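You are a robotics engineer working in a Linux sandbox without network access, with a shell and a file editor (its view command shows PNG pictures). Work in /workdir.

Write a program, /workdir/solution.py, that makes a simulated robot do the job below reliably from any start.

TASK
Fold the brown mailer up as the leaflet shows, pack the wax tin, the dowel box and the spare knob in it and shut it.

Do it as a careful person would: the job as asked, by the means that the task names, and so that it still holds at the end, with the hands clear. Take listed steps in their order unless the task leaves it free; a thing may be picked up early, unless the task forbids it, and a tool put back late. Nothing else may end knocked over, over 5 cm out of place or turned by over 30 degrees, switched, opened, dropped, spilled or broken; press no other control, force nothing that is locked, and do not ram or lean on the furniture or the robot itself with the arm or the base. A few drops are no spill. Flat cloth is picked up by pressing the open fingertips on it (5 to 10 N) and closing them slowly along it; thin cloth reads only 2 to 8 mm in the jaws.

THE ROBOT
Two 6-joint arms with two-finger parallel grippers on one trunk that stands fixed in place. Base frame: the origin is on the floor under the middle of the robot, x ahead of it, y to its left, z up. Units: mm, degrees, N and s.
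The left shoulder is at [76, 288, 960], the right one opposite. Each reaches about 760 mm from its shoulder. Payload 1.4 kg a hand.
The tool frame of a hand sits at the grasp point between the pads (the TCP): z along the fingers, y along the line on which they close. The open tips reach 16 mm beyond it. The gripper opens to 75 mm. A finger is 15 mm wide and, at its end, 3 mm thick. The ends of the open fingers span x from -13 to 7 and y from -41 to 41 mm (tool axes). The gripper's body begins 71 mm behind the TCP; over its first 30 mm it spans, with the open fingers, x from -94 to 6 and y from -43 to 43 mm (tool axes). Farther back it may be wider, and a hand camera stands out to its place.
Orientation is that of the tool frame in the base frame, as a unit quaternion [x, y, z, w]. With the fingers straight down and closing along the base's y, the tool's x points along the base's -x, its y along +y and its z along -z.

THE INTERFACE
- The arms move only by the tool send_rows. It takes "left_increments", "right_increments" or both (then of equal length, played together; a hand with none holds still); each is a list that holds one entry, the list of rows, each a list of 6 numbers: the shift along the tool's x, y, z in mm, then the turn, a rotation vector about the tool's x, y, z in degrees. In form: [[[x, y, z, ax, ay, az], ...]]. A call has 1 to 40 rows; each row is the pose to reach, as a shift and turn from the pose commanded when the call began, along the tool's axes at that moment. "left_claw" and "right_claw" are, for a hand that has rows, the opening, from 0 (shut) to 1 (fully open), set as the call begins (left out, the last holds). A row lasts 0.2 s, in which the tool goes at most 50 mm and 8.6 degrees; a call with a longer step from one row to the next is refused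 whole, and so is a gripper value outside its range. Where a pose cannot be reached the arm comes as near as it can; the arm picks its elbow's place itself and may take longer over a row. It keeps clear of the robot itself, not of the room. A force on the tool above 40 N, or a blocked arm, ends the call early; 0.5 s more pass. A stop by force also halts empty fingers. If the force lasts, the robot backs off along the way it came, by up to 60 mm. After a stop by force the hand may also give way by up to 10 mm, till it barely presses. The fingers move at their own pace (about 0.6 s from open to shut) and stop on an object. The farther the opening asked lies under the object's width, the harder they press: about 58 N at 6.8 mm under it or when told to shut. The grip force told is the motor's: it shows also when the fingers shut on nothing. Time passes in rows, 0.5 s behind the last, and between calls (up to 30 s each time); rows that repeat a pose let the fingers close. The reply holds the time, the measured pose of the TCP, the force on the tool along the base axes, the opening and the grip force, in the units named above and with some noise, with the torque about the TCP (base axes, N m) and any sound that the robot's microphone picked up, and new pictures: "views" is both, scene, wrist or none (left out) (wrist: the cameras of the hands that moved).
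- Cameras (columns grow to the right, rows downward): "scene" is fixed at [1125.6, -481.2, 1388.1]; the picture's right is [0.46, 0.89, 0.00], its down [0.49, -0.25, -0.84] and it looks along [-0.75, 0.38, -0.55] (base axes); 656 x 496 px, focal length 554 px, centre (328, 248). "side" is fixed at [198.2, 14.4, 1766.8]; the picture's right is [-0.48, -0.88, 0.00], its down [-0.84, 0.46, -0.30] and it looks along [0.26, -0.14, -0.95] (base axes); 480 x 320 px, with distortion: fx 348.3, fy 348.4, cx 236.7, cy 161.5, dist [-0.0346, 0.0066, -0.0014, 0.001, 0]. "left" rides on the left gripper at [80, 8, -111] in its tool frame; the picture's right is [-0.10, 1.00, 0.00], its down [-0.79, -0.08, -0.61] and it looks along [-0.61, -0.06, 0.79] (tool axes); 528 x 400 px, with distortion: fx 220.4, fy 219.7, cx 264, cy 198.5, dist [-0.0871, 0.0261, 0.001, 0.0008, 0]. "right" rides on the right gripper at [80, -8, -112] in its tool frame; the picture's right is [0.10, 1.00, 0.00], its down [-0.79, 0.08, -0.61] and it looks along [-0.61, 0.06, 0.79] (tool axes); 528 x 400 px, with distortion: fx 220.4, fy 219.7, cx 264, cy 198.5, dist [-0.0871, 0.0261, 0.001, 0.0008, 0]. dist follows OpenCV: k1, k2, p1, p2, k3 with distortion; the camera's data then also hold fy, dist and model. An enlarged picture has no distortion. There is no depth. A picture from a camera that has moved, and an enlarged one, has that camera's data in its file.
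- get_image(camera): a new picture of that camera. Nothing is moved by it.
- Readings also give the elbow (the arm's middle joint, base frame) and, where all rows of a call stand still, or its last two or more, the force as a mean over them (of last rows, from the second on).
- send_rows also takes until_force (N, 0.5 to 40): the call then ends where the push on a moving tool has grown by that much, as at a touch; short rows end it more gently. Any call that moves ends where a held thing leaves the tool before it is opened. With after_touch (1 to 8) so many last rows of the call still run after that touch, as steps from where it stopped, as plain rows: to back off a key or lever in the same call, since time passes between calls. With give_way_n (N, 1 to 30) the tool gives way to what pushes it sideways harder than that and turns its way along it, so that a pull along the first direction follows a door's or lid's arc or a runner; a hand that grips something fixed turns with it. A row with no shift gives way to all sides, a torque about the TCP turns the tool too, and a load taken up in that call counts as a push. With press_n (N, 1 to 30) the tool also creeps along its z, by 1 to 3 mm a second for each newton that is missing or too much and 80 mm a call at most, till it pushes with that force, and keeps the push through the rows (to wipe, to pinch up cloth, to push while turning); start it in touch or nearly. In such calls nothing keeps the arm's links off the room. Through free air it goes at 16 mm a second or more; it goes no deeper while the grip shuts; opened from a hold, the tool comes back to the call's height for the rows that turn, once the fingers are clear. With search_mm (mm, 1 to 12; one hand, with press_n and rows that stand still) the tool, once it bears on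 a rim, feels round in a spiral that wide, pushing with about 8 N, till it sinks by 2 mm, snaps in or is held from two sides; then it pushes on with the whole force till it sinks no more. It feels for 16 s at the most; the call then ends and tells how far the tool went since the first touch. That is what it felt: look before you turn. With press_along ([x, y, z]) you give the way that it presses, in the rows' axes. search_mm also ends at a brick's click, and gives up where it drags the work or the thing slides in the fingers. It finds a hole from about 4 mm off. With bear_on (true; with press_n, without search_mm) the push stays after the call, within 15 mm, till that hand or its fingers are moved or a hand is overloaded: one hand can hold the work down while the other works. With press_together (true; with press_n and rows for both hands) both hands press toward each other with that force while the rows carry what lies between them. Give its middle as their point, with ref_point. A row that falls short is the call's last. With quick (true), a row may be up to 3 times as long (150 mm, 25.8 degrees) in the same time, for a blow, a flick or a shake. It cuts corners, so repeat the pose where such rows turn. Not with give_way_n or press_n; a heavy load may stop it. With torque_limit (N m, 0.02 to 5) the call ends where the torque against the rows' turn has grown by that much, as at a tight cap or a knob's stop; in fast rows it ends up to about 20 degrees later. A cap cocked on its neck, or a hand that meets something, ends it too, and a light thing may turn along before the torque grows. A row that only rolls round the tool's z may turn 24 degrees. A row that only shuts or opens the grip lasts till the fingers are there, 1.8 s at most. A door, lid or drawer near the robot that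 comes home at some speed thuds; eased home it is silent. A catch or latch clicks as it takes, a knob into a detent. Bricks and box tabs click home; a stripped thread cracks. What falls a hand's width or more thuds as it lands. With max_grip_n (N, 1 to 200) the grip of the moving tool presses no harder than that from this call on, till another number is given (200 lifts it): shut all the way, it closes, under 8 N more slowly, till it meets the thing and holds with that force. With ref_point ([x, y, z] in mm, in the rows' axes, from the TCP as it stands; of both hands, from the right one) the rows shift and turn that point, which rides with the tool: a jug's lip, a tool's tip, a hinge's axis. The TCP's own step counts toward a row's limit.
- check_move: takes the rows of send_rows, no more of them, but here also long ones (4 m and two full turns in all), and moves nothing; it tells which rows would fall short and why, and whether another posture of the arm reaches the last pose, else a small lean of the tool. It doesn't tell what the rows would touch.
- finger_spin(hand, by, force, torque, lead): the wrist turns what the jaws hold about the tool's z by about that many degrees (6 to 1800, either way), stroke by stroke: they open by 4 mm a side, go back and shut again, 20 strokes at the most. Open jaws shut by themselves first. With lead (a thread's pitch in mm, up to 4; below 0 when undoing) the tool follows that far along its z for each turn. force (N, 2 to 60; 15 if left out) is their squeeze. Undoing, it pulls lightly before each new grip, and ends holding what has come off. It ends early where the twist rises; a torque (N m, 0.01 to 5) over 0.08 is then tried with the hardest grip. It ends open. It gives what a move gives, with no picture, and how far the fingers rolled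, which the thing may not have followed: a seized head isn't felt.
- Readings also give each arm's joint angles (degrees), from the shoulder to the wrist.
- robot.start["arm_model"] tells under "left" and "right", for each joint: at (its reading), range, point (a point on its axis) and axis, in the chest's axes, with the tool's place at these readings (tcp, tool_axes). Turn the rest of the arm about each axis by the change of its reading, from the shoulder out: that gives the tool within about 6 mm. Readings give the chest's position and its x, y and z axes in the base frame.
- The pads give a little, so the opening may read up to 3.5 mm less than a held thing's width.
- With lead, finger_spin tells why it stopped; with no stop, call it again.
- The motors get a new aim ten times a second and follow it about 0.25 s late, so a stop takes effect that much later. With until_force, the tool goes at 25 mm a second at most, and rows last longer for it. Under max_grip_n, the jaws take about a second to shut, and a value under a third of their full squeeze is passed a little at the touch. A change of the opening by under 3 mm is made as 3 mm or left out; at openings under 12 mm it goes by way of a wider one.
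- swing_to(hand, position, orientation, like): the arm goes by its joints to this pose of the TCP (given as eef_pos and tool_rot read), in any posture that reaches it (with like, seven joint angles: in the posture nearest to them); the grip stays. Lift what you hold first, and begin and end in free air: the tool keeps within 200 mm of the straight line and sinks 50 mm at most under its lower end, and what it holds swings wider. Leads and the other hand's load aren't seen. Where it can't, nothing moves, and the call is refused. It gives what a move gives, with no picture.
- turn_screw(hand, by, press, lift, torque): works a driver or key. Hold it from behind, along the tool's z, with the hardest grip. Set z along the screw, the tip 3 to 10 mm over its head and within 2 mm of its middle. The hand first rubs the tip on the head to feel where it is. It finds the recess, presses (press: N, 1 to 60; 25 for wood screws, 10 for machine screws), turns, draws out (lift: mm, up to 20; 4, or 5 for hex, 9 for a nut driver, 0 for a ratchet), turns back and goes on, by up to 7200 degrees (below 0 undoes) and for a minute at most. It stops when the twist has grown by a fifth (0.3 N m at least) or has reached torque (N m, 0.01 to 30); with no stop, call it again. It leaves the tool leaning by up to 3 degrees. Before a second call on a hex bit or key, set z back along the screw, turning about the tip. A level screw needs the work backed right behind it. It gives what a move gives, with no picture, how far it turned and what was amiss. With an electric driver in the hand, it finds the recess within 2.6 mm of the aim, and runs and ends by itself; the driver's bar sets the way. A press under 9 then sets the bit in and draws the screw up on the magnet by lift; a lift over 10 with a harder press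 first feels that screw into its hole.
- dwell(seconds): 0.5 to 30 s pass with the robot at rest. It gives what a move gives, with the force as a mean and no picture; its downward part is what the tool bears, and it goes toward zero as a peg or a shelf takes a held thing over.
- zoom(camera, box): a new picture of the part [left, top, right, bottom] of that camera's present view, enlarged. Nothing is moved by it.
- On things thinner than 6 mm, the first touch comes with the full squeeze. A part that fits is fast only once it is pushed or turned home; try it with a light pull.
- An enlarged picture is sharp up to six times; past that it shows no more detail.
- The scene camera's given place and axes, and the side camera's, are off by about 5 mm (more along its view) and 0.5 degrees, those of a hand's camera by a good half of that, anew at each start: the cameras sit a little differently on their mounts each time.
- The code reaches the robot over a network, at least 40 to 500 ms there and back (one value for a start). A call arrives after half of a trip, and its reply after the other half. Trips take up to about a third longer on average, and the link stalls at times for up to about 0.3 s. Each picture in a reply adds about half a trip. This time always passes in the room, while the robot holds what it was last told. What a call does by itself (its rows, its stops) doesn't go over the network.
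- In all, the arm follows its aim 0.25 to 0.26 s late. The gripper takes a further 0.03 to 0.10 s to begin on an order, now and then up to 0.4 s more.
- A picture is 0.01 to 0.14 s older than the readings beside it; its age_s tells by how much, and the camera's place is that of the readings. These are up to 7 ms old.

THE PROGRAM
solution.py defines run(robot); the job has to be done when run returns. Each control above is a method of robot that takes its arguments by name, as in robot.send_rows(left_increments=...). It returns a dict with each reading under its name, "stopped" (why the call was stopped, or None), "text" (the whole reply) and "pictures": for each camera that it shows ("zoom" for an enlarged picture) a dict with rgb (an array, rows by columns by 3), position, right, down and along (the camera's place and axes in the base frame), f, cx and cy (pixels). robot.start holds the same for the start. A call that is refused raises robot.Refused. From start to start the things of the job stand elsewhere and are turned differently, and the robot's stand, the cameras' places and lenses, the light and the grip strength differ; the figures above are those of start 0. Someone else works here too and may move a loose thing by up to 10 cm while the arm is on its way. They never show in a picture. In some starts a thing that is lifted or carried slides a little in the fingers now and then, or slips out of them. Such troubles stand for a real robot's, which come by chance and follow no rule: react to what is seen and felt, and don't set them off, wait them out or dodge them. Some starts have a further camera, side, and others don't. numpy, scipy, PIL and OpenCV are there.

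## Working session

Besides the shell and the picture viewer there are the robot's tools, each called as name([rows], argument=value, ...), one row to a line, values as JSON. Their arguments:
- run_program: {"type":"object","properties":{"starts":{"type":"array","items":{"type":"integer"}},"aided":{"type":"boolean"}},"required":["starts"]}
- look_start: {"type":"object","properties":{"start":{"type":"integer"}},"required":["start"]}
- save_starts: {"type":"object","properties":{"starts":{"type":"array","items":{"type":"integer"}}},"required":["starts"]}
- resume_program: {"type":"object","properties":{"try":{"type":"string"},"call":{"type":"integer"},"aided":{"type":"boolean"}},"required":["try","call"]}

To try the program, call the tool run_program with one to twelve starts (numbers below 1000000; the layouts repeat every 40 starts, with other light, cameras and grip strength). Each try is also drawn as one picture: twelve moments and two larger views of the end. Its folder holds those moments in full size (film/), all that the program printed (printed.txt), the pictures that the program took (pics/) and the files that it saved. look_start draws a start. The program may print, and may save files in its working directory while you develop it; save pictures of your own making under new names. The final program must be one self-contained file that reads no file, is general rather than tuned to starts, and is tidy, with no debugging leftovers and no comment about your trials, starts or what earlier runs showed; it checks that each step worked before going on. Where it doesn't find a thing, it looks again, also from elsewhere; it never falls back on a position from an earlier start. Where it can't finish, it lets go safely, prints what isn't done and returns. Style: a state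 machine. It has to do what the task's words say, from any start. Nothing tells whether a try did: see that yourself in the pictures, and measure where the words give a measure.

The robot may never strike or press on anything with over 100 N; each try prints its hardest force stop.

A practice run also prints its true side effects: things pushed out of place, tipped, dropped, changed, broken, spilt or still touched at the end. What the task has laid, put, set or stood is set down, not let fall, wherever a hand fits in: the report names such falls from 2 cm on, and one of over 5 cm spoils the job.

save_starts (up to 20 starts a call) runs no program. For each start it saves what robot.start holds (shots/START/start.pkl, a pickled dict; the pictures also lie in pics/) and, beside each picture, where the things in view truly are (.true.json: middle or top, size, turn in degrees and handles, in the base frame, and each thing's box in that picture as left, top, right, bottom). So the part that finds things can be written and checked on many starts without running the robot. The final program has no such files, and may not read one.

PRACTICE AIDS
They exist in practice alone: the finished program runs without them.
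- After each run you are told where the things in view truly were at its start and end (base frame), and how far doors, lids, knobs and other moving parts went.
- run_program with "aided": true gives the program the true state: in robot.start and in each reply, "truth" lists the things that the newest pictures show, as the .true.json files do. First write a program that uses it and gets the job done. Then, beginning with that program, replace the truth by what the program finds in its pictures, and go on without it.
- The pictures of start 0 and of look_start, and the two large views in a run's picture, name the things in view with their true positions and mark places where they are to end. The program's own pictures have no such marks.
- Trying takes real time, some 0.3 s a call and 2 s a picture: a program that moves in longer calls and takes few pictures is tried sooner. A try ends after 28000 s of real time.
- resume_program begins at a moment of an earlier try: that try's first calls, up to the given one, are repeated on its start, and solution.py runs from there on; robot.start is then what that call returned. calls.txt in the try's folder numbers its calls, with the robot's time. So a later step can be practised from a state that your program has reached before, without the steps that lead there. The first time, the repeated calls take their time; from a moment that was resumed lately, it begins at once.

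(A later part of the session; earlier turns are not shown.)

```bash
cd /workdir; cat src/20_sight.py src/24_things.py src/26_eyes.py
```

```text
# ------------------------------------------------------------------ pictures

CARD_TINT = .17  # by how much the card is browner than the table
GREY_TINT = -.12  # what is less brown than this is neither card nor table


def grid(*ranges):
    """All combinations of the values in these ranges, one in each row."""
    return np.stack(np.meshgrid(*ranges, indexing='ij'), -1).reshape(-1, len(ranges))


def around(middle, reach, step):
    count = int(np.ceil(reach / step))
    return middle + step * np.arange(-count, count + 1)


def ramp(values, zero, one):
    return np.clip((values - zero) / (one - zero), 0, 1)


def sample(image, pixels, outside=0.):
    """The image's values at these pixels."""
    flat = pixels.reshape(-1, 2).astype(np.float32)
    rows = np.concatenate([flat, np.zeros((-len(flat) % 1024, 2), np.float32)]).reshape(-1, 1024, 2)
    values = cv2.remap(image, rows, None, cv2.INTER_LINEAR, borderValue=outside)
    return values.ravel()[:len(flat)].reshape(pixels.shape[:-1])


class Sight:
    """An undistorted picture, whose colours are told as logarithms against the table's."""

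    def __init__(self, camera, picture, table_tint=None):
        self.camera, self.position = camera, vec(*picture['position'])
        self.axes = Rotation.from_matrix(np.array([picture[axis] for axis in ('right', 'down', 'along')]).T).as_matrix()
        self.lens = np.array([[picture['f'], 0, picture['cx'] - .5],
                              [0, picture.get('fy', picture['f']), picture['cy'] - .5], [0, 0, 1]])
        rgb = cv2.undistort(np.ascontiguousarray(picture['rgb']), self.lens, vec(*picture.get('dist', [0] * 5)))
        red, green, blue = cv2.split(np.log(cv2.GaussianBlur(rgb.astype(np.float32), (0, 0), .8) + 4))
        light, red, yellow = (red + green + blue) / 3, red - green, green - blue
        tint = 1.5 * red + .5 * yellow
        self.table_tint = self.commonest_tint(tint, light) if table_tint is None else table_tint
        table = (abs(tint - self.table_tint) < .04) & (light > 3.8)
        self.light, self.red, self.yellow = (
            image - (float(np.median(image[table])) if table.any() else 0.) for image in (light, red, yellow))
        self.tint = tint - float(self.table_tint)
        self.card = np.where(self.tint > GREY_TINT, 2 * ramp(self.tint, .04, .13) - 1, np.float32(0))

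    def commonest_tint(self, tint, light):
        """The table's tint: that which, together with the card's, covers most of the table."""
        pixels = self.project(grid(np.arange(320, 660, 6), np.arange(-500, 500, 6), [TABLE]))
        tints = sample(tint, pixels)[sample(light, pixels) > 3.8]
        levels = np.arange(-.1, .8, .005)[:, None]
        count = lambda level: np.exp(-((tints - level) / .025) ** 2).sum(1)
        return levels[np.argmax(count(levels) + .7 * count(levels + CARD_TINT)), 0]

    def nudge(self, by):
        self.position, self.axes = self.position + by[:3], spin(by[3:]) @ self.axes

    def project(self, points):
        rays = (points - self.position) @ (self.axes @ self.lens.T)
        return rays[..., :2] / np.maximum(rays[..., 2:], 1e-3)

    def rays(self, pixels):
        """The lines of sight through these pixels, each 1 mm deep."""
        return np.c_[pixels, np.ones(len(pixels))] @ (self.axes @ np.linalg.inv(self.lens)).T


def sweep(evidence, xs, ys, yaws):
    """The best of these places for a thing, and its score there.

    Each piece of evidence is a sight, an image of it, points of the thing and their weights.
    """
    shifts, best = grid(xs, ys, [TABLE]).astype(np.float32), (-np.inf, None)
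    for yaw in yaws:
        turn, scores = spin(yaw * Z), np.zeros(len(shifts))
        for sight, image, points, weights in evidence:
            matrix = sight.axes @ sight.lens.T
            rays = (((shifts - sight.position) @ matrix).astype(np.float32)[:, None]
                    + (points @ turn.T @ matrix).astype(np.float32))
            scores += sample(image, rays[..., :2] / np.maximum(rays[..., 2:], 1e-3)) @ weights
        if scores.max() > best[0]:
            best = scores.max(), Place(*shifts[np.argmax(scores), :2], yaw)
    return best[1], best[0]


# ------------------------------------------------------------------ seeing the other things

TIN, DOWELS, KNOB = 'wax tin', 'dowel box', 'spare knob'


def patch(inside, outside, height):
    """Points and weights that score 1 where a colour fills the inside and is missing from the outside."""
    points = np.concatenate([inside, outside])
    return (np.c_[points, np.full(len(points), height)],
            np.r_[np.full(len(inside), 1 / len(inside)), np.full(len(outside), -1 / len(outside))])


def rings(*radii):
    return [(radius * cos(angle), radius * sin(angle)) for radius in radii for angle in range(0, 360, 30)]


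def whiteness(sight):
    return ramp(-sight.tint, .05, .15) * ramp(sight.light, -.2, .3)


def marks(name, sight):
    """The colours that a thing shows in this sight, and where it shows them."""
    if name == TIN:
        return [(sight, ramp(-sight.red, .14, .3), *patch(rings(15, 20), rings(26, 31), 20))]
    if name == KNOB:
        reddish = ramp(sight.red - .5 * sight.yellow, .08, .2)
        return [(sight, reddish / 2, *patch(rings(5, 10, 15), rings(19, 24, 29), height)) for height in (7, 19)]
    lengthwise = np.linspace(-27, 27, 7)
    stripe, stripe_rim = grid(lengthwise, (12, 16)), np.r_[grid(lengthwise, (5, 23)), grid((-37, -33, 33, 37), (12, 16))]
    label, label_rim = grid(lengthwise, (-16, -5, 6)), np.r_[grid(lengthwise, (-23, 14)), grid((-34, 34), (-14, -5, 4))]
    return [(sight, ramp(-sight.yellow - sight.red, .3, .52), *patch(stripe, stripe_rim, 20)),
            (sight, whiteness(sight) / 2, *patch(label, label_rim, 20))]


def find_thing(name, sights, near=None, reach=130):
    """The thing's place, on the whole table or near a point, or None."""
    evidence = [mark for sight in sights for mark in marks(name, sight)]
    xs, ys = ((np.arange(170, 800, 7), np.arange(-600, 600, 7)) if near is None else
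              (around(near[0], reach, 5), around(near[1], reach, 5)))
    place, _ = sweep(evidence, xs, ys, range(0, 360, 20) if name == DOWELS else [0])
    for reach, step in ((10, 2.5), (3, .75)):
        yaws = around(place.yaw, 2 * reach, 2 * step) if name == DOWELS else [0]
        place, score = sweep(evidence, around(place.origin[0], reach, step), around(place.origin[1], reach, step), yaws)
    return place if score > .45 else None


def bare_table(sight):
    """1 where the sight shows the table, and -1 where it shows the floor or something else as grey."""
    return ((abs(sight.tint) < .08) & (sight.light > -.7)).astype(np.float32) - (sight.tint < GREY_TINT)


def find_edge(sights):
    """The x of the table's near edge."""
    ys = np.arange(-480, 481, 20)
    points, weights = patch(grid((4, 12, 24), ys), grid((-4, -12, -24), ys), 0)
    evidence = [(sight, bare_table(sight), points, weights) for sight in sights]
    return sweep(evidence, np.arange(120, 400, 2), [0], [0])[0].origin[0]


def on_leaflet(across, up):
    """Points on the leaflet, a white A3 card that leans back by 30 degrees."""
    return grid(across, up) @ vec((0, 1, 0), (sin(30), 0, cos(30)))


def find_leaflet(sights):
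    """Points that cover the leaflet, which is told by its foot on the table; none if it isn't seen."""
    across = np.linspace(-195, 195, 11)
    face = on_leaflet(across, (6, 16, 40, 120))
    table = np.r_[grid((-22, -8), across, [0]), grid((0, 15), (-235, -222, 222, 235), [0])]
    points = np.r_[face, table]
    signs = np.r_[np.ones(len(face)), -np.ones(len(table))] / len(points)
    evidence = [(sight, whiteness(sight) - bare_table(sight).clip(0), points, signs) for sight in sights]
    place, _ = sweep(evidence, np.arange(450, 950, 12), np.arange(-300, 300, 30), range(-25, 26, 5))
    x, y, _ = place.origin
    place, score = sweep(evidence, around(x, 15, 3), around(y, 40, 8), around(place.yaw, 6, 1.5))
    cover = on_leaflet(np.linspace(-215, 215, 19), np.linspace(0, 300, 13))
    return place.origin + cover @ place.axes.T if score > .4 else np.zeros((0, 3))


# ------------------------------------------------------------------ the cameras and their calibration

ARM_DOUBT = np.r_[[2] * 6, 4, 4, 4, 2, 2, 2, [1] * 6, 3, 3, 3, .4, .4, .4]  # as Arm.errors
STAND_DOUBT = np.r_[[1e-3] * 18, 5, 5, 9, .5, .5, .5]
ROUGH_SLACK = vec(10, 10, 10, 3, 3, 3)
SCATTER = vec(.4, .4, .4, .07, .07, .07)  # what is left of a camera's error when all of these are known

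# A camera's place as it is given, and the hand that carries it.
Mount = namedtuple('Mount', 'camera position axes tcp tool sensitivity')
# A camera's place in the blank's frame as a picture shows it, and the root of the information on that.
Fix = namedtuple('Fix', 'mount position axes weight')


def leaning(camera, lean, sideways=0):
    """The hand leaned toward its camera; its jaws are level unless it also leans sideways."""
    return spin(camera * Z) @ spin(lean * Y) @ spin(sideways * X) @ upright(0)


def viewpoint(target, distance, axes):
    """The aim from which a hand's camera sees the target past the fingers."""
    return Aim(target - axes @ (distance * vec(-sin(16), 0, cos(16)) + vec(80, 0, -127)), axes)


class Eyes:
    """Takes the pictures, and learns from the flat blank where the cameras and the hands truly are."""

    def __init__(self, rig):
        self.rig, self.tints = rig, {}
        self.stands = [camera for camera in rig.robot.start['pictures'] if camera not in HANDS]
        self.errors = {camera: np.zeros(24) for camera in self.stands}
        self.errors.update({hand: arm.errors for hand, arm in rig.arms.items()})

    def true_pose(self, mount):
        errors = self.errors[mount.camera]
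        error = mount.sensitivity @ errors[:18]
        twist = spin(error[3:])
        return (mount.tcp + error[:3] + twist @ (mount.position - mount.tcp + mount.tool @ errors[18:21]),
                twist @ spin(mount.tool @ errors[21:]) @ mount.axes)

    def develop(self, camera, picture):
        sight = Sight(camera, picture, self.tints.get(camera))
        self.tints[camera] = sight.table_tint
        carrier = ((*self.rig.read_pose(camera), self.rig.arms[camera].sensitivity(self.rig.joints(camera)))
                   if camera in HANDS else (sight.position, sight.axes, np.zeros((6, 18))))
        sight.mount = Mount(camera, sight.position, sight.axes, *carrier)
        sight.position, sight.axes = self.true_pose(sight.mount)
        return sight

    def take(self, camera):
        return self.develop(camera, self.rig.call('get_image', camera=camera)['pictures'][camera])

    def take_close(self, camera, points):
        """An enlarged picture of these points and their surroundings, or a whole one if they fill it."""
        lens = self.rig.robot.start['pictures'][camera]
        position, axes = lens['position'], np.array([lens['right'], lens['down'], lens['along']]).T
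        if camera in HANDS:
            tcp, tool = self.rig.pose(camera)
            first = self.rig.read_pose(camera, self.rig.robot.start)
            position, axes = tcp + tool @ first[1].T @ (position - first[0]), tool @ first[1].T @ axes
        rays = (points - position) @ axes
        pixels = lens['f'] * rays[:, :2] / np.maximum(rays[:, 2:], 1) + (lens['cx'], lens['cy'])
        margin, size = 55 * lens['f'] / np.median(rays[:, 2]), vec(*lens['rgb'].shape[1::-1])
        low, high = np.clip(pixels.min(0) - margin, 0, size), np.clip(pixels.max(0) + margin, 0, size)
        if (high - low).min() < 30 or ((high - low) / size).max() > .85:
            return self.take(camera)
        reply = self.rig.call('zoom', camera=camera, box=[int(edge) for edge in (*low, *high)])
        return self.develop(camera, reply['pictures']['zoom'])

    @staticmethod
    def fix(blank, sight, turn):
        """Where the sight's camera is, told by the blank's outline; None if that isn't clear."""
        blank = copy.deepcopy(blank)
        if turn:
            aim_roughly(blank, sight, turn)
        information = fit(blank, [sight], doubt(.01, .01), ROUGH_SLACK, (20, 12, 8, 5, 3, 2, 2))[-6:, -6:]
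        votes, _ = agreement(blank, [sight])
        if len(votes) < 50 or votes.mean() < .5:
            return None
        scatter = np.linalg.inv(information + 1e-6 * np.eye(6)) + np.diag(SCATTER ** 2)
        return Fix(sight.mount, blank.box.local(sight.position), blank.box.axes.T @ sight.axes,
                   np.linalg.inv(np.linalg.cholesky(scatter)))

    def adjust(self, blank, fixes):
        """Finds the errors, and the blank's place, that explain the fixes. Returns how far off each stays."""
        cameras = list(self.errors)
        prior = np.concatenate([[1e-4] * 3] + [(ARM_DOUBT if camera in HANDS else STAND_DOUBT) ** -2.
                                               for camera in cameras])
        for turn in range(6):
            known = np.concatenate([np.zeros(3), *self.errors.values()])
            information, pull, misses = np.diag(prior), -prior * known, []
            for fix in fixes:
                mount, box = fix.mount, blank.box
                position, axes = self.true_pose(mount)
                miss = fix.weight @ np.r_[box.at(*fix.position) - position, turn_of(box.axes @ fix.axes @ axes.T)]
                lever, slopes = np.eye(6), np.zeros((6, len(prior)))
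                lever[:3, 3:] = -skew(position - mount.tcp) * RAD
                slopes[:2, :2], slopes[:, 2] = -np.eye(2), -np.r_[np.cross(Z, position - box.origin) * RAD, Z]
                first = 3 + 24 * cameras.index(mount.camera)
                slopes[:, first:first + 24] = np.c_[lever @ mount.sensitivity, block_diag(mount.tool, mount.tool)]
                slopes = fix.weight @ slopes
                misses.append(np.linalg.norm(miss))
                trust = 1 / (1 + (misses[-1] / 4) ** 2) if turn > 1 else 1
                information += trust * slopes.T @ slopes
                pull += trust * slopes.T @ miss
            step = np.linalg.solve(information, pull)
            blank.state[:3] += step[:3]
            for errors, change in zip(self.errors.values(), step[3:].reshape(-1, 24)):
                errors += change
        return np.array(misses)


def tour(rig, hand, target, count=17):
    """Views of the target from postures of the arm that are as unlike each other as can be, in a handy order."""
    aims, postures = [], []
    for camera, lean, sideways, distance in grid(np.arange(55, 200, 18), (-10, 8, 26, 42), (-24, 0, 24), (235, 330)):
        aim = viewpoint(target, distance, leaning(camera * OUTWARD[hand], lean, sideways))
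        (q,), margin = rig.postures(hand, [aim])
        middles, radii = rig.arms[hand].balls(q, OPEN)
        if (margin > 14 and (middles[:, 2] - radii).min() > TABLE + 45
                and rig.room(hand, q, OPEN, rig.obstacles).min() > 40):
            aims.append(aim)
            postures.append(q)
    apart = cdist(postures, postures)
    chosen = [int(np.argmin(cdist([rig.joints(hand)], postures)))]
    while len(chosen) < min(count, len(aims)):
        chosen.append(int(np.argmax(apart[chosen].min(0))))
    order = [chosen.pop(0)]
    while chosen:
        order.append(chosen.pop(np.argmin(apart[order[-1], chosen])))
    return [aims[k] for k in order]
```

```bash
cd /workdir; cat dev/aid.py dev/exp.py dev/mk.sh dev/l.sh dev/r.sh dev/sub.py; cat dev/dry.py
```

```text
# ================= dev overlay
import sys, pickle, os, time
np.set_printoptions(precision=1, suppress=True, linewidth=220)
LOG = open('log.txt', 'w')
_print = print
def log(*a): _print(*a, file=LOG, flush=True)
def print(*a): _print(*a); log('>>', *a)
NAMES={FRONT:'front wall',BACK:'back wall',LID:'lid',TUCK:'tuck flap'}
for _n,_s in (('right',1),('left',-1)):
    for _k,_v in ((FRONT_EAR,'front ear'),(BACK_EAR,'back ear'),(WING,'lid wing'),(OUTER,'outer wall'),(TOP,'wall top'),(INNER,'inner wall')): NAMES[_k,_s]=_n+' '+_v
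SH={k:''.join(w[0] for w in v.split()) if ' ' in v else v for k,v in NAMES.items()}
class Dev:
    fine = 1.5; chunk = 4; focus = lambda job: job.mailer.points(); n = 0; truth = {}; said = {}; film = ''; verbose = True; job = None; t0 = time.time(); looks = 0; pics = []; override = True; stop = None; offset = None; shown = {}
_call, _play = Rig.call, Rig.play
def take(r):
    for t in r.get('truth') or []: Dev.truth[t['name'].replace('brown mailer ', '')] = dict(t, n=Dev.n)
def call(s, control, **k):
    r = _call(s, control, **k); Dev.n += 1; take(r)
    if control == 'send_rows':
        x = [l[:110] for l in r['text'].split('\n') if l and not l.startswith(('left_', 'right_', 'chest', 'clock', 'left joints', 'right joints', 'stops so', 'stopped'))]
        if x or r['stopped']: log('   text', Dev.n, (r['stopped'] or '')[:150], *x)
    return r
def changes():
    m = Dev.truth.get('brown mailer'); out = '%d,%d,%d' % (*m['centre'][:2], m['yaw']) if m else ''
    for k, n in NAMES.items():
        t = Dev.truth.get(n)
        if t and abs(t['now']-Dev.said.get(n, 0)) > Dev.fine: out += ' %s=%.1f' % (SH[k], t['now']); Dev.said[n] = t['now']
    return out
def shoot(s):
    for c in Dev.film.split():
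        take = Dev.job.eyes.develop; Dev.job.eyes.develop = lambda c, p: cv2.imwrite('f%d_%s.jpg' % (Dev.n, c), p['rgb'][..., ::-1])
        try: Dev.job.eyes.take_close(c, Dev.focus(Dev.job))
        finally: del Dev.job.eyes.develop
def play(s, rows, o):
    f = sys._getframe(1); last = ''; all_rows = rows
    while f.f_code.co_name in ('move', 'go', 'grip', 'insist', 'shift', 'swing', 'swing_apart', 'park', 'press_down', 'lift_off', 'back_off', 'let_go', 'take_front'): last = f.f_code.co_name; f = f.f_back
    tag = '%s.%s' % (f.f_code.co_name[:10], last)
    if Dev.film and len(rows) > Dev.chunk and last not in ('swing', 'park', 'swing_apart') and o.get('max_grip_n') is None:
        for k in range(0, len(rows), Dev.chunk):
            _play(s, rows[k:k + Dev.chunk], o)
            if k + Dev.chunk < len(rows):
                shoot(s); log('  .', Dev.n, ' ', *['%s w%.0f %s F%s' % (h[0], s.width(h), Dev.job.mailer.box.local(s.here(h, s.goal[h].point).at).round().astype(int), s.force(h).round().astype(int)) for h in rows[0]], changes())
        rows = []; hands = [h for h in HANDS if h + '_increments' in o]
    else: hands = list(rows[0])
    try: rows and _play(s, rows, o)
    finally:
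        for h in hands: dump('moves', (Dev.n, tag, h, s.joints(h), s.read_pose(h), s.sent[h], s.goal[h].force, [r[h] for r in all_rows[-6:]], s.force(h), h in s.adrift))
        if last not in ('swing', 'park', 'swing_apart'):
            shoot(s)
            log('  .', Dev.n, tag, *['%s w%.0f e%s F%s' % (h[0], s.width(h), (s.here(h, s.goal[h].point).at-s.goal[h].at).round().astype(int), s.force(h).round().astype(int)) for h in hands], changes() if Dev.film else '')
Rig.call, Rig.play = call, play
def pack_sight(s):
    return dict(camera=s.camera, picture={k: (cv2.imencode('.png', v)[1] if k == 'rgb' else v) for k, v in s.picture.items()}, tint=s.table_tint, pose=s.first, mount=tuple(s.mount))
_develop = Eyes.develop
def develop(self, camera, picture):
    s = _develop(self, camera, picture); s.picture = picture; s.first = (s.position, s.axes); s.n = Dev.n
    if not Dev.job.edge: dump('cal', dict(sight=pack_sight(s), truth=Dev.truth))
    return s
Eyes.develop = develop
def dump(name, x):
    with open(name + '.pkl', 'ab') as f: pickle.dump(x, f)
_accept = Job.accept
def accept(job, mailer, reach):
    before, unsure, t0 = mailer.state.copy(), dict(job.unsure), time.time(); global track
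    _track = track; got = []
    def tr(*a): got.append(_track(*a)); return got[0]
    track = tr
    try: ok = _accept(job, mailer, reach)
    finally: track = _track
    first = min(s.n for s in job.sights); Dev.looks += 1
    fresh = {n: t for n, t in Dev.truth.items() if t['n'] >= first}
    dump('looks', dict(k=Dev.looks, n=Dev.n, before=before, unsure=unsure, reach=reach, after=mailer.state.copy(), truth=Dev.truth, fresh=list(fresh), sights=[pack_sight(s) for s in job.sights], offset=Dev.offset))
    out = 'LOOK %d n%d t%d q%.2f %.0f,%.0f,%.1f' % (Dev.looks, Dev.n, job.rig.reading['clock'], got[0], *mailer.state[:3])
    if 'brown mailer' in fresh:
        t = fresh['brown mailer']; true = vec(*t['centre'][:2], t['yaw']); d = mailer.state[:3] - true; d[2] = wrap(d[2])
        if Dev.offset is None and ok: Dev.offset = d.copy(); out += ' offset%s' % d
        d = d - (Dev.offset if Dev.offset is not None else 0); out += ' d%s' % d
        if Dev.override and (np.abs(d).max() > 7 or not ok) and not t.get('tilt'): mailer.state[:3] -= d; out += ' POSE!'
    for k, n in NAMES.items():
        if n in fresh:
            now = fresh[n]['now']; e = mailer[k] - now
            if abs(e) > 4 or abs(now - Dev.shown.get(k, 0)) > 3: out += ' %s=%.0f%+.0f' % (SH[k], now, e); Dev.shown[k] = now
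            if Dev.override and (abs(e) > 9 or not ok): mailer[k] = now; out += '!'
        elif k in unsure or abs(mailer[k] - Dev.shown.get(k, 0)) > 3: out += ' %s~%.0f' % (SH[k], mailer[k]); Dev.shown[k] = mailer[k]
    if Dev.override and 'brown mailer' in fresh and not fresh['brown mailer'].get('tilt'): job.mailer, job.unsure, ok = mailer, {}, True; job.note_obstacles()
    log(out, '(%.0fs)' % (time.time() - t0)); return ok
Job.accept = accept
_find_thing = find_thing
def find_thing(name, sights, *a):
    p = _find_thing(name, sights, *a); t = Dev.truth.get(name)
    dump('things', dict(name=name, args=a, truth=t, sights=[pack_sight(s) for s in sights]))
    log('  thing', name, len(sights), p and '%.0f,%.0f,%.0f' % (*p.origin[:2], p.yaw), *([p.origin[:2] - t['centre'][:2] - (Dev.offset[:2] if Dev.offset is not None else 0), 'yaw%.0f' % wrap(p.yaw - t['yaw']) if name == DOWELS else ''] if p and t else [t and t['centre']])); return p
find_thing.__name__ = 'find_thing'
STATES = 'survey calibrate clear align pry raise_front raise_back turn square_front ears sides pack wings tuck shut'.split()
def snapshot(job):
    r = job.rig
    return dict(sent=r.sent, goal={h: tuple(g) for h, g in r.goal.items()}, reading={k: v for k, v in r.reading.items() if k not in ('pictures', 'text', 'truth')}, errors=job.eyes.errors, tints=job.eyes.tints, state=job.mailer.state, edge=job.edge, leaflet=job.leaflet, things={n: (*p.origin[:2], p.yaw) for n, p in job.things.items()}, packed=job.packed, clicks=job.clicks, unsure=job.unsure, tries=job.tries, dev=(Dev.truth, Dev.offset, Dev.looks, Dev.shown))
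def wrap_state(name):
    f = getattr(Job, name)
    def g(job):
        if Dev.stop and name in Dev.stop.split(): dump('state', (Dev.n, name, snapshot(job))); raise Stuck('go on (dev stop at %s %d)' % (name, Dev.n))
        if getattr(Dev, 'last', None) != Dev.n: dump('state', (Dev.n, name, snapshot(job))); Dev.last = Dev.n
        n = Dev.n
        try: return f(job)
        finally:
            if Dev.n > n: log('STATE %s %d..%d t%d real%d' % (name, n, Dev.n, job.rig.reading['clock'], time.time() - Dev.t0))
            if name == 'calibrate' and job.edge:
                m = job.eyes.adjust(job.mailer, job.fixes); log('cal edge', job.edge, Counter(f.mount.camera for f in job.fixes), 'miss', np.percentile(m, (50, 90, 100)))
    g.__name__ = name; setattr(Job, name, g)
for _n in STATES:
    if hasattr(Job, _n): wrap_state(_n)
def begin(robot):
    take(robot.start); Dev.job = Job(robot); return Dev.job
def resume(robot, run, n):
    with open(f'/workdir/runs/{run}/state.pkl', 'rb') as f:
        while True:
            k, name, x = pickle.load(f)
            if k == n: break
    first = pickle.load(open(f'/workdir/runs/{run}/start.pkl', 'rb')); now = dict(robot.start); robot.start.update(first); Dev.n = n
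    pickle.dump(first, open('start.pkl', 'wb'))
    job = Dev.job = Job(robot); r = job.rig; r.reading = x['reading']; r.sent, r.goal = x['sent'], {h: Aim(*g) for h, g in x['goal'].items()}
    for c, e in x['errors'].items(): job.eyes.errors[c][:] = e
    job.eyes.tints, job.mailer.state, job.edge, job.packed, job.unsure, job.tries = x['tints'], x['state'], x['edge'], x['packed'], x['unsure'], x['tries']
    job.clicks = x.get('clicks', Counter(x.get('clicked', ()))); r.adrift = set(); job.leaflet = x['leaflet']; job.things = {k: Place(*p) for k, p in x['things'].items()}; Dev.truth, Dev.offset, Dev.looks, Dev.shown = x['dev']; job.note_obstacles()
    job.survey = getattr(job, name); return job
def guard(f):
    def g(robot):
        if robot.start.get('clock', 1) == 0: pickle.dump(dict(robot.start), open('start.pkl', 'wb'))
        try: f(robot)
        except Exception as e:
            import traceback; log(''.join('%s:%d ' % (t.name, t.lineno) for t in traceback.extract_tb(e.__traceback__)), repr(e))
        log('END n%d t%d real%d' % (Dev.n, Dev.job.rig.reading['clock'], time.time() - Dev.t0))
    return g
def filmed(name, film='side', chunk=40):
    f = globals()[name]
    def g(*a, **k):
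        old = Dev.film, Dev.chunk; Dev.film, Dev.chunk = film if film in Dev.job.eyes.stands or ' ' in film else 'scene', chunk
        try: return f(*a, **k)
        finally: Dev.film, Dev.chunk = old
    globals()[name] = g
def run(robot):
    Dev.override = False
    begin(robot).run()
cd /workdir; (cat src/*.py dev/aid.py dev/exp.py; echo "run=guard(run)") > solution.py; mkdir -p dev/old; cp dev/exp.py dev/old/exp_$(ls -d runs/* | sort -V | tail -1 | cut -c6-8)_next.py
# usage: l.sh N [all]  - the log of the N newest runs
for d in $(ls -d /workdir/runs/* | sort -V | tail -${1:-1}); do echo "## $(basename $d)"; if [ -z "$2" ]; then grep -v '^  \.' $d/log.txt; else cat $d/log.txt; fi | cut -c1-210; done
# usage: r.sh RUN from to - the move lines of a run between two calls
awk -v a=$2 -v b=$3 '$1=="." && $2>=a && $2<=b {$1="";print} $1=="text" && $2>=a && $2<=b' /workdir/runs/$1/log.txt | cut -c1-190
def sub(f,a,b):
    f='/workdir/'+f if '/' in f else [x for x in __import__('glob').glob('/workdir/src/*.py') if f in x][0]
    s=open(f).read(); assert s.count(a)==1,(f,a,s.count(a)); open(f,'w').write(s.replace(a,b))
"""Kinematic dry run of the state machine: reach, arm-arm, beam, leaflet and table clearance."""
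import sol, sys, collections
from sol import *
from v4 import EDGE
LEAF=pickle.load(open("/workdir/dev/leaf.pkl","rb")); LEAF[33]=(696,-150,0)
LIM=5
class Refused(Exception): pass
class Fake:
    Refused=Refused
    def __init__(s,n,rng):
        s.start=dict(start(n)); s.rng=rng; s.edge=EDGE[n%40]; s.t=0; s.worst={}; s.r={k:v for k,v in s.start.items() if k not in ('pictures','arm_model')}
        s.arms={h:Arm(s.start['arm_model'][h],vec(*s.start['chest position'])) for h in HANDS}; s.held={}
        s.cmd={h:(vec(*s.r[h+'_eef_pos']),Rotation.from_quat(s.r[h+'_tool_rot']).as_matrix()) for h in HANDS}; s.q={h:vec(*s.r[h+'_joint angles'])[JOINTS]*RAD for h in HANDS}
    def note(s,kind,v,lim):
        f=sys._getframe(1); names=[]
        while f: names.append(f.f_code.co_name); f=f.f_back
        names=[n for n in names if n not in ('note','send_rows','call','play','move','go','<module>','run','one','<lambda>','grip','shift')]
        key=(kind,'<'.join(names[:3]))
        if v<lim: s.worst[key]=min(s.worst.get(key,999),v)
        return names
    def balls(s,h):
        a=s.job.rig.arms[h]; q2=s.q[h]
        m,r=a.balls(q2,s.r[h+'_gripper_width']); p=a.forward(q2)[3]
        return np.r_[m,np.linspace(p[1],p[2],5)[1:-1]],np.r_[r,[38]*3]
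    def send_rows(s,**k):
        hands=[h for h in HANDS if h+'_increments' in k]; base=dict(s.cmd); n=len(k[hands[0]+'_increments'][0]); assert n<=40
        for h in hands:
            if h+'_claw' in k: s.r[h+'_gripper_width']=max(75*k[h+'_claw'],s.held.get(h,0))
        for i in range(n):
            for h in hands:
                row=vec(*k[h+'_increments'][0][i]); new=base[h][0]+base[h][1]@row[:3],base[h][1]@spin(row[3:])
                assert np.linalg.norm(new[0]-s.cmd[h][0])<50.01 and np.linalg.norm(turn_of(new[1].T@s.cmd[h][1]))<8.61
                s.cmd[h]=new; q,m=s.arms[h].inverse(*new,s.q[h]); m=s.arms[h].margin(q) if m else -99; s.note('jump',-np.abs(q-s.q[h]).max()/RAD,-35); s.q[h]=q; L=s.arms[h].limits; names=s.note('limit %s j%d'%(h,np.argmin(np.minimum(q-L[:,0],L[:,1]-q))),m,LIM)
            B={h:s.balls(h) for h in HANDS}
            s.note('arms',(cdist(B[LEFT][0],B[RIGHT][0])-B[LEFT][1][:,None]-B[RIGHT][1]).min(),8)
            for h in hands:
                m,r=B[h]; d=(np.linalg.norm(m-np.clip(m,*BEAM),axis=1)-r)[:-3]; s.note('beam %s b%d'%(h,d.argmin()),d.min(),5)
                s.note('table',(m[6:,2]-r[6:]).min()-TABLE,-25*('push_front_up' in names))
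                s.note('leaflet',(cdist(m,s.job.leaflet).min(1)-r).min(),12)
                if 'swing' in names or 'swing_apart' in names:
                    ob=s.job.rig.obstacles
                    if len(ob): s.note('things',(cdist(m,ob).min(1)-r).min(),0)
        s.t+=.2*n+.7
        for h in hands:
            s.r[h+'_eef_pos'],s.r[h+'_tool_rot']=s.cmd[h][0],Rotation.from_matrix(s.cmd[h][1]).as_quat(); j=np.zeros(7); j[JOINTS]=s.q[h]/RAD; s.r[h+'_joint angles']=j
        return dict(s.r,stopped=None,text='heard: click, click')
    def swing_to(s,**k): return dict(s.r,stopped=None,text='')
    def dwell(s,seconds): s.t+=seconds; return dict(s.r,stopped=None,text='')
class FEyes:
    stands=[]
    def take(s,c): return None
class Dry(Job):
    def survey(j):
        j.edge=j.rig.robot.edge; j.note_obstacles()
        for h in HANDS:
            j.rig.park(OTHER[h])
            for aim in tour(j.rig,h,j.mailer.box.at(*HUB))+[lookout(h)]: j.rig.swing(h,aim,OPEN,hold=2)
        j.rig.swing_apart({h:lookout(h) for h in HANDS}); return j.clear
    def glance(j,hands,reach=35):
        rng=j.rig.robot.rng
        for c,(_,l,_) in j.unsure.items(): j.mailer[c]=max(l,min(j.mailer[c],20)+8) if c==FRONT and l<15 else l+rng.uniform(-3,3)
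        if len(hands)>1: j.mailer.state[:3]+=rng.normal(0,1,3)*(vec(8,8,2) if j.mailer[BACK]<45 or abs(j.mailer[FRONT]-42)<5 else vec(2,2,.7))
        for c in j.unsure:
            if c[0]==OUTER and rng.random()<.3: j.mailer[c]=51; j.mailer[TOP,c[1]]=35; j.mailer[INNER,c[1]]=70
        j.unsure={}; j.note_obstacles(); return True
def one(n,skip=False):
    rng=np.random.default_rng(n); rb=Fake(n%40,rng); j=rb.job=Dry(rb); j.eyes=FEyes(); T=things(n%40); P={k:Place(*T[k]['centre'][:2],T[k]['yaw'] if k==DOWELS else 0) for k in BERTHS}
    b=T['brown mailer']; j.mailer.box=Place(*b['centre'][:2],b['yaw'])
    for h in HANDS: j.rig.arms[h].errors[:]=rng.normal(0,1,24)*ARM_DOUBT*.6; j.rig.settle(h)
    lf=Place(*LEAF[n%40]); j.leaflet=lf.origin+on_leaflet(np.linspace(-215,215,19),np.linspace(0,300,13))@lf.axes.T
    last=[None]; out=[]
    def ft(name,sights,near=None,reach=0): last[0]=name; return P[name]
    def pu(rig,at,g): rb.held[g.hand]=g.across-1; last.append((g.camera,P[last[0]].yaw,last[0])); _pu(rig,at,g)
    def sd(rig,at,g): c,y,nm=last[-1]; _sd(rig,at,g); rb.held[g.hand]=0; P[nm]=Place(*at[:2],y+g.camera-c if nm==DOWELS else 0)
    sol.find_thing,sol.pick_up,sol.set_down=ft,pu,sd; sol.print=lambda s: out.append(s)
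    class S:
        def project(s,p): return p
    sol.bare_table=lambda s:None; sol.sample=lambda im,p,o=0:(p[:,0]>rb.edge)*1.; j.eyes.take=lambda c:S()
    if skip: j.edge=rb.edge; j.survey=j.clear; j.note_obstacles()
    if skip=='late':
        j.survey=j.square_front; j.mailer.box=Place(FOLDING.origin[0]+rng.uniform(-15,15),rng.uniform(-15,15),-90+rng.uniform(-6,6)); j.mailer[FRONT]=42; j.mailer[BACK]=71
        P.update({TIN:Place(430,440,0),KNOB:Place(430,-440,0),DOWELS:Place(520,-420,200)}); j.things=dict(P); j.note_obstacles()
    j.run(); return rb,j,out
_pu,_sd=sol.pick_up,sol.set_down
def job(a):
    rb,j,out=one(*a); return a[0],rb.t,rb.worst,out,{k:v for k,v in j.tries.items() if v>1}
if __name__=='__main__':
    from multiprocessing import Pool
    W=collections.defaultdict(list)
    for n,t,worst,out,tries in Pool(2).imap(job,[(n,sys.argv[2] if len(sys.argv)>2 else '') for n in eval(sys.argv[1])]):
        c=collections.Counter(re.sub(r'\[.*','',o) for o in out if not o.startswith('The mailer is f'))
        if c or tries.get('turn the blank',0)>5: print(n,'e%d t%d'%(EDGE[n%40],t),tries,dict(c),[o for o in out if '[' in o][:1])
        for k,v in worst.items(): W[k].append((round(v),n))
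    for k,v in sorted(W.items()): print(*k,len(v),sorted(v)[:3])
```

```bash
cd /workdir; for s in 56 58 59; do echo "## $s"; grep -n "text.*force\|>> In" runs/080_start$s/log.txt | head -8 | cut -c1-220; done; sh dev/r.sh 080_start56 345 368; echo; sh dev/r.sh 080_start54 330 420 | grep -A6 -B2 latch | head -50
```

```text
## 56
197:   text 356 stopped in row 2 (left hand): the force on the tool passed its limit at 40 N (the readings are from after the stop); the commanded pose is now the mea
200:>> In "sides": a move was stopped (stopped in row 2 (left hand): the force on the tool passed its limit at 40 N (the readings are from after the stop); the commanded pose is now the measured one).
## 58
100:   text 214 stopped in row 2 (left hand): the force on the tool passed its limit at 40 N (the readings are from after the stop); the commanded pose is now the mea
103:>> In "pry": a move was stopped (stopped in row 2 (left hand): the force on the tool passed its limit at 40 N (the readings are from after the stop); the commanded pose is now the measured one).
228:   text 401 stopped in row 2 (left hand): the force on the tool passed its limit at 40 N (the readings are from after the stop); the commanded pose is now the mea
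231:>> In "sides": a move was stopped (stopped in row 2 (left hand): the force on the tool passed its limit at 40 N (the readings are from after the stop); the commanded pose is now the measured one).
## 59
70:   text 179 stopped in row 9 (right hand): the force on the tool passed its limit at 40 N (the readings are from after the stop); the commanded pose is now the me
73:>> In "align": a move was stopped (stopped in row 9 (right hand): the force on the tool passed its limit at 40 N (the readings are from after the stop); the commanded pose is now the measured one).
234:   text 414 stopped in row 3 (left hand): the force on the tool passed its limit at 40 N (the readings are from after the stop); the commanded pose is now the mea
237:>> In "sides": a move was stopped (stopped in row 3 (left hand): the force on the tool passed its limit at 40 N (the readings are from after the stop); the commanded pose is now the measured one).
 349 raise_side.go l w1 e[-5 2 -4] F[ 0 -1 10]
 350 raise_side.go r w0 e[0 1 1] F[ 2 0 -1]
 351 raise_side.move r w0 e[-1 -1 -1] F[ 1 0 -2] l w1 e[-5 2 -3] F[-2 1 10]
 352 raise_side.go r w0 e[ 0 -2 -2] F[ 2 0 -1]
 353 raise_side.go r w30 e[-1 -2 -2] F[ 0 -1 -1]
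 354 raise_side.go r w30 e[ 1 -1 0] F[-1 -2 3]
 355 latch_side.go r w30 e[4 4 2] F[0 0 1]
   text 356 stopped in row 2 (left hand): the force on the tool passed its limit at 40 N (the readings are from after the stop); the commanded pose is now the mea
 356 latch_side.go r w5 e[0 0 0] F[ 0 -1 0]
 357 release.grip l w19 e[-1 -2 -1] F[0 0 2]
 358 release.shift l w19 e[-2 -1 -1] F[ 0 0 -1]
 359 release.grip r w24 e[ 0 1 -1] F[-1 -1 1]
 360 release.shift r w24 e[ 0 0 -3] F[ 0 0 -1]

   text 330  heard: click, click
 330 latch_side.go r w6 e[ 1 2 -1] F[ 3 1 10]
 331 latch_side.let_go r w6 e[4 4 1] F[1 2 0]
 332 latch_side.let_go r w26 e[2 2 0] F[ 0 1 -1]
 333 latch_side.let_go r w26 e[ 0 -1 -2] F[ 1 0 -1]
 334 sides.let_go l w1 e[1 1 0] F[-1 0 1]
 335 sides.let_go l w25 e[1 0 0] F[1 0 1]
 336 sides.let_go l w25 e[ 0 1 -2] F[0 0 0]
 344 hold_side.go r w44 e[0 0 0] F[0 0 0]
 345 hold_side.go r w16 e[-2 0 -1] F[ 0 -1 5]
 346 hold_side.grip r w6 e[-1 1 0] F[-1 1 5]
--
 353 raise_side.go l w30 e[-1 3 -2] F[-1 1 -1]
 354 raise_side.go l w30 e[2 0 0] F[-1 2 2]
 355 latch_side.go l w30 e[ 3 -3 1] F[-1 0 1]
 356 latch_side.go l w6 e[ 3 -1 1] F[ 0 -1 3]
 357 latch_side.go l w6 e[-2 -1 -1] F[ 2 0 14]
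   text 358  heard: click, click
 358 latch_side.go l w6 e[-2 -1 -2] F[ 4 -2 9]
 359 latch_side.let_go l w6 e[ 2 -2 0] F[ 0 -1 0]
 360 latch_side.let_go l w25 e[2 0 0] F[0 0 0]
 361 latch_side.let_go l w25 e[-1 1 -2] F[ 0 -1 -1]
 362 sides.let_go r w6 e[ 1 -1 0] F[ 0 0 -2]
 363 sides.let_go r w26 e[0 0 0] F[0 0 0]
 364 sides.let_go r w26 e[ 2 -1 0] F[ 2 1 -1]
 372 fetch.go r w75 e[ 0 -1 -1] F[0 0 0]
 374 pick_up.go r w75 e[0 0 0] F[0 0 1]
 375 pick_up.grip r w33 e[-1 0 -1] F[ 0 -1 0]
```

```bash
cd /workdir; for s in 54 55 56 57 58 59; do echo "## $s"; grep "LOOK\|STATE" runs/080_start$s/log.txt | awk '/STATE (pry|raise_front)/{print prev; print} {prev=$0}' | grep -v STATE | cut -c1-120; done
```

```text
## 54
LOOK 3 n153 t248 q0.70 398,104,95.5 d[-0.1 -1.8 -0.1] fw~16 (1s)
LOOK 4 n167 t275 q0.53 364,98,95.4 d[-1.3 -2.5 -0.2] fw~22 lfe~-3 (1s)
LOOK 5 n181 t301 q0.65 348,95,95.3 d[-0.9 -3.4 -0.4] fw=26-3 (2s)
LOOK 6 n195 t329 q0.73 347,95,95.5 d[-1.3 -3.7 -0.1] fw=64-2 llw~4 (1s)
## 55
LOOK 7 n197 t324 q0.73 403,108,102.4 d[ 1.3 -0.4 -0.6] fw~11 (1s)
LOOK 9 n231 t383 q0.77 360,90,102.8 d[ 0.7 -0.1 -0.3] fw~21 (1s)
LOOK 10 n245 t412 q0.80 354,83,103.4 d[ 1.2 -1.2 -0.6] fw=68-1 (1s)
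## 56
LOOK 4 n164 t261 q0.79 386,105,105.8 d[0.  0.3 0.2] fw~11 (1s)
LOOK 5 n181 t289 q0.62 369,99,105.1 d[-0.7  0.   0.5] fw~20 lfe~-3 (1s)
LOOK 6 n195 t316 q0.76 345,90,104.5 d[0.3 0.1 0. ] (1s)
LOOK 7 n209 t342 q0.75 338,87,104.3 d[-0.5  0.  -0.2] fw=34-4 (1s)
LOOK 8 n223 t369 q0.77 338,85,104.2 d[-0.7  0.1  0.7] fw=68-1 (1s)
## 57
## 58
LOOK 4 n163 t259 q0.80 414,102,100.4 d[-0.6  1.   0.4] fw~1 (1s)
LOOK 5 n177 t282 q0.80 415,102,100.5 d[-0.5  1.6  0.4] fw~1 (1s)
LOOK 6 n192 t309 q0.80 416,101,100.4 d[0.1 1.2 0.3] fw~4 (1s)
LOOK 7 n208 t335 q0.72 407,97,100.4 d[-0.1  0.7  0.3] fw~14 (1s)
LOOK 9 n240 t389 q0.68 381,89,99.7 d[-0.2  0.4 -0.4] fw~21 lfe~-3 (1s)
LOOK 10 n254 t416 q0.72 362,82,99.5 d[-0.  -0.3 -0.6] fw~28 lid~3 (1s)
LOOK 11 n268 t442 q0.77 354,79,99.9 d[-0.6 -0.5 -0.2] fw=69-1 lfe~-0 (1s)
## 59
LOOK 9 n220 t356 q0.82 396,108,96.6 d[ 1.4 -0.5 -0. ] fw~2 (1s)
LOOK 10 n236 t384 q0.65 391,108,96.8 d[ 1.7 -0.7  0.1] fw~7 (1s)
LOOK 11 n253 t412 q0.62 377,107,96.8 d[ 1.  -1.2  0.1] fw~21 (1s)
LOOK 12 n267 t440 q0.76 349,102,96.9 d[ 0.9 -1.6  0.2] fw=31-3 tf~-4 (1s)
LOOK 13 n281 t467 q0.80 339,99,97.1 d[ 1.2 -1.8  0.5] fw=68-1 (1s)
```

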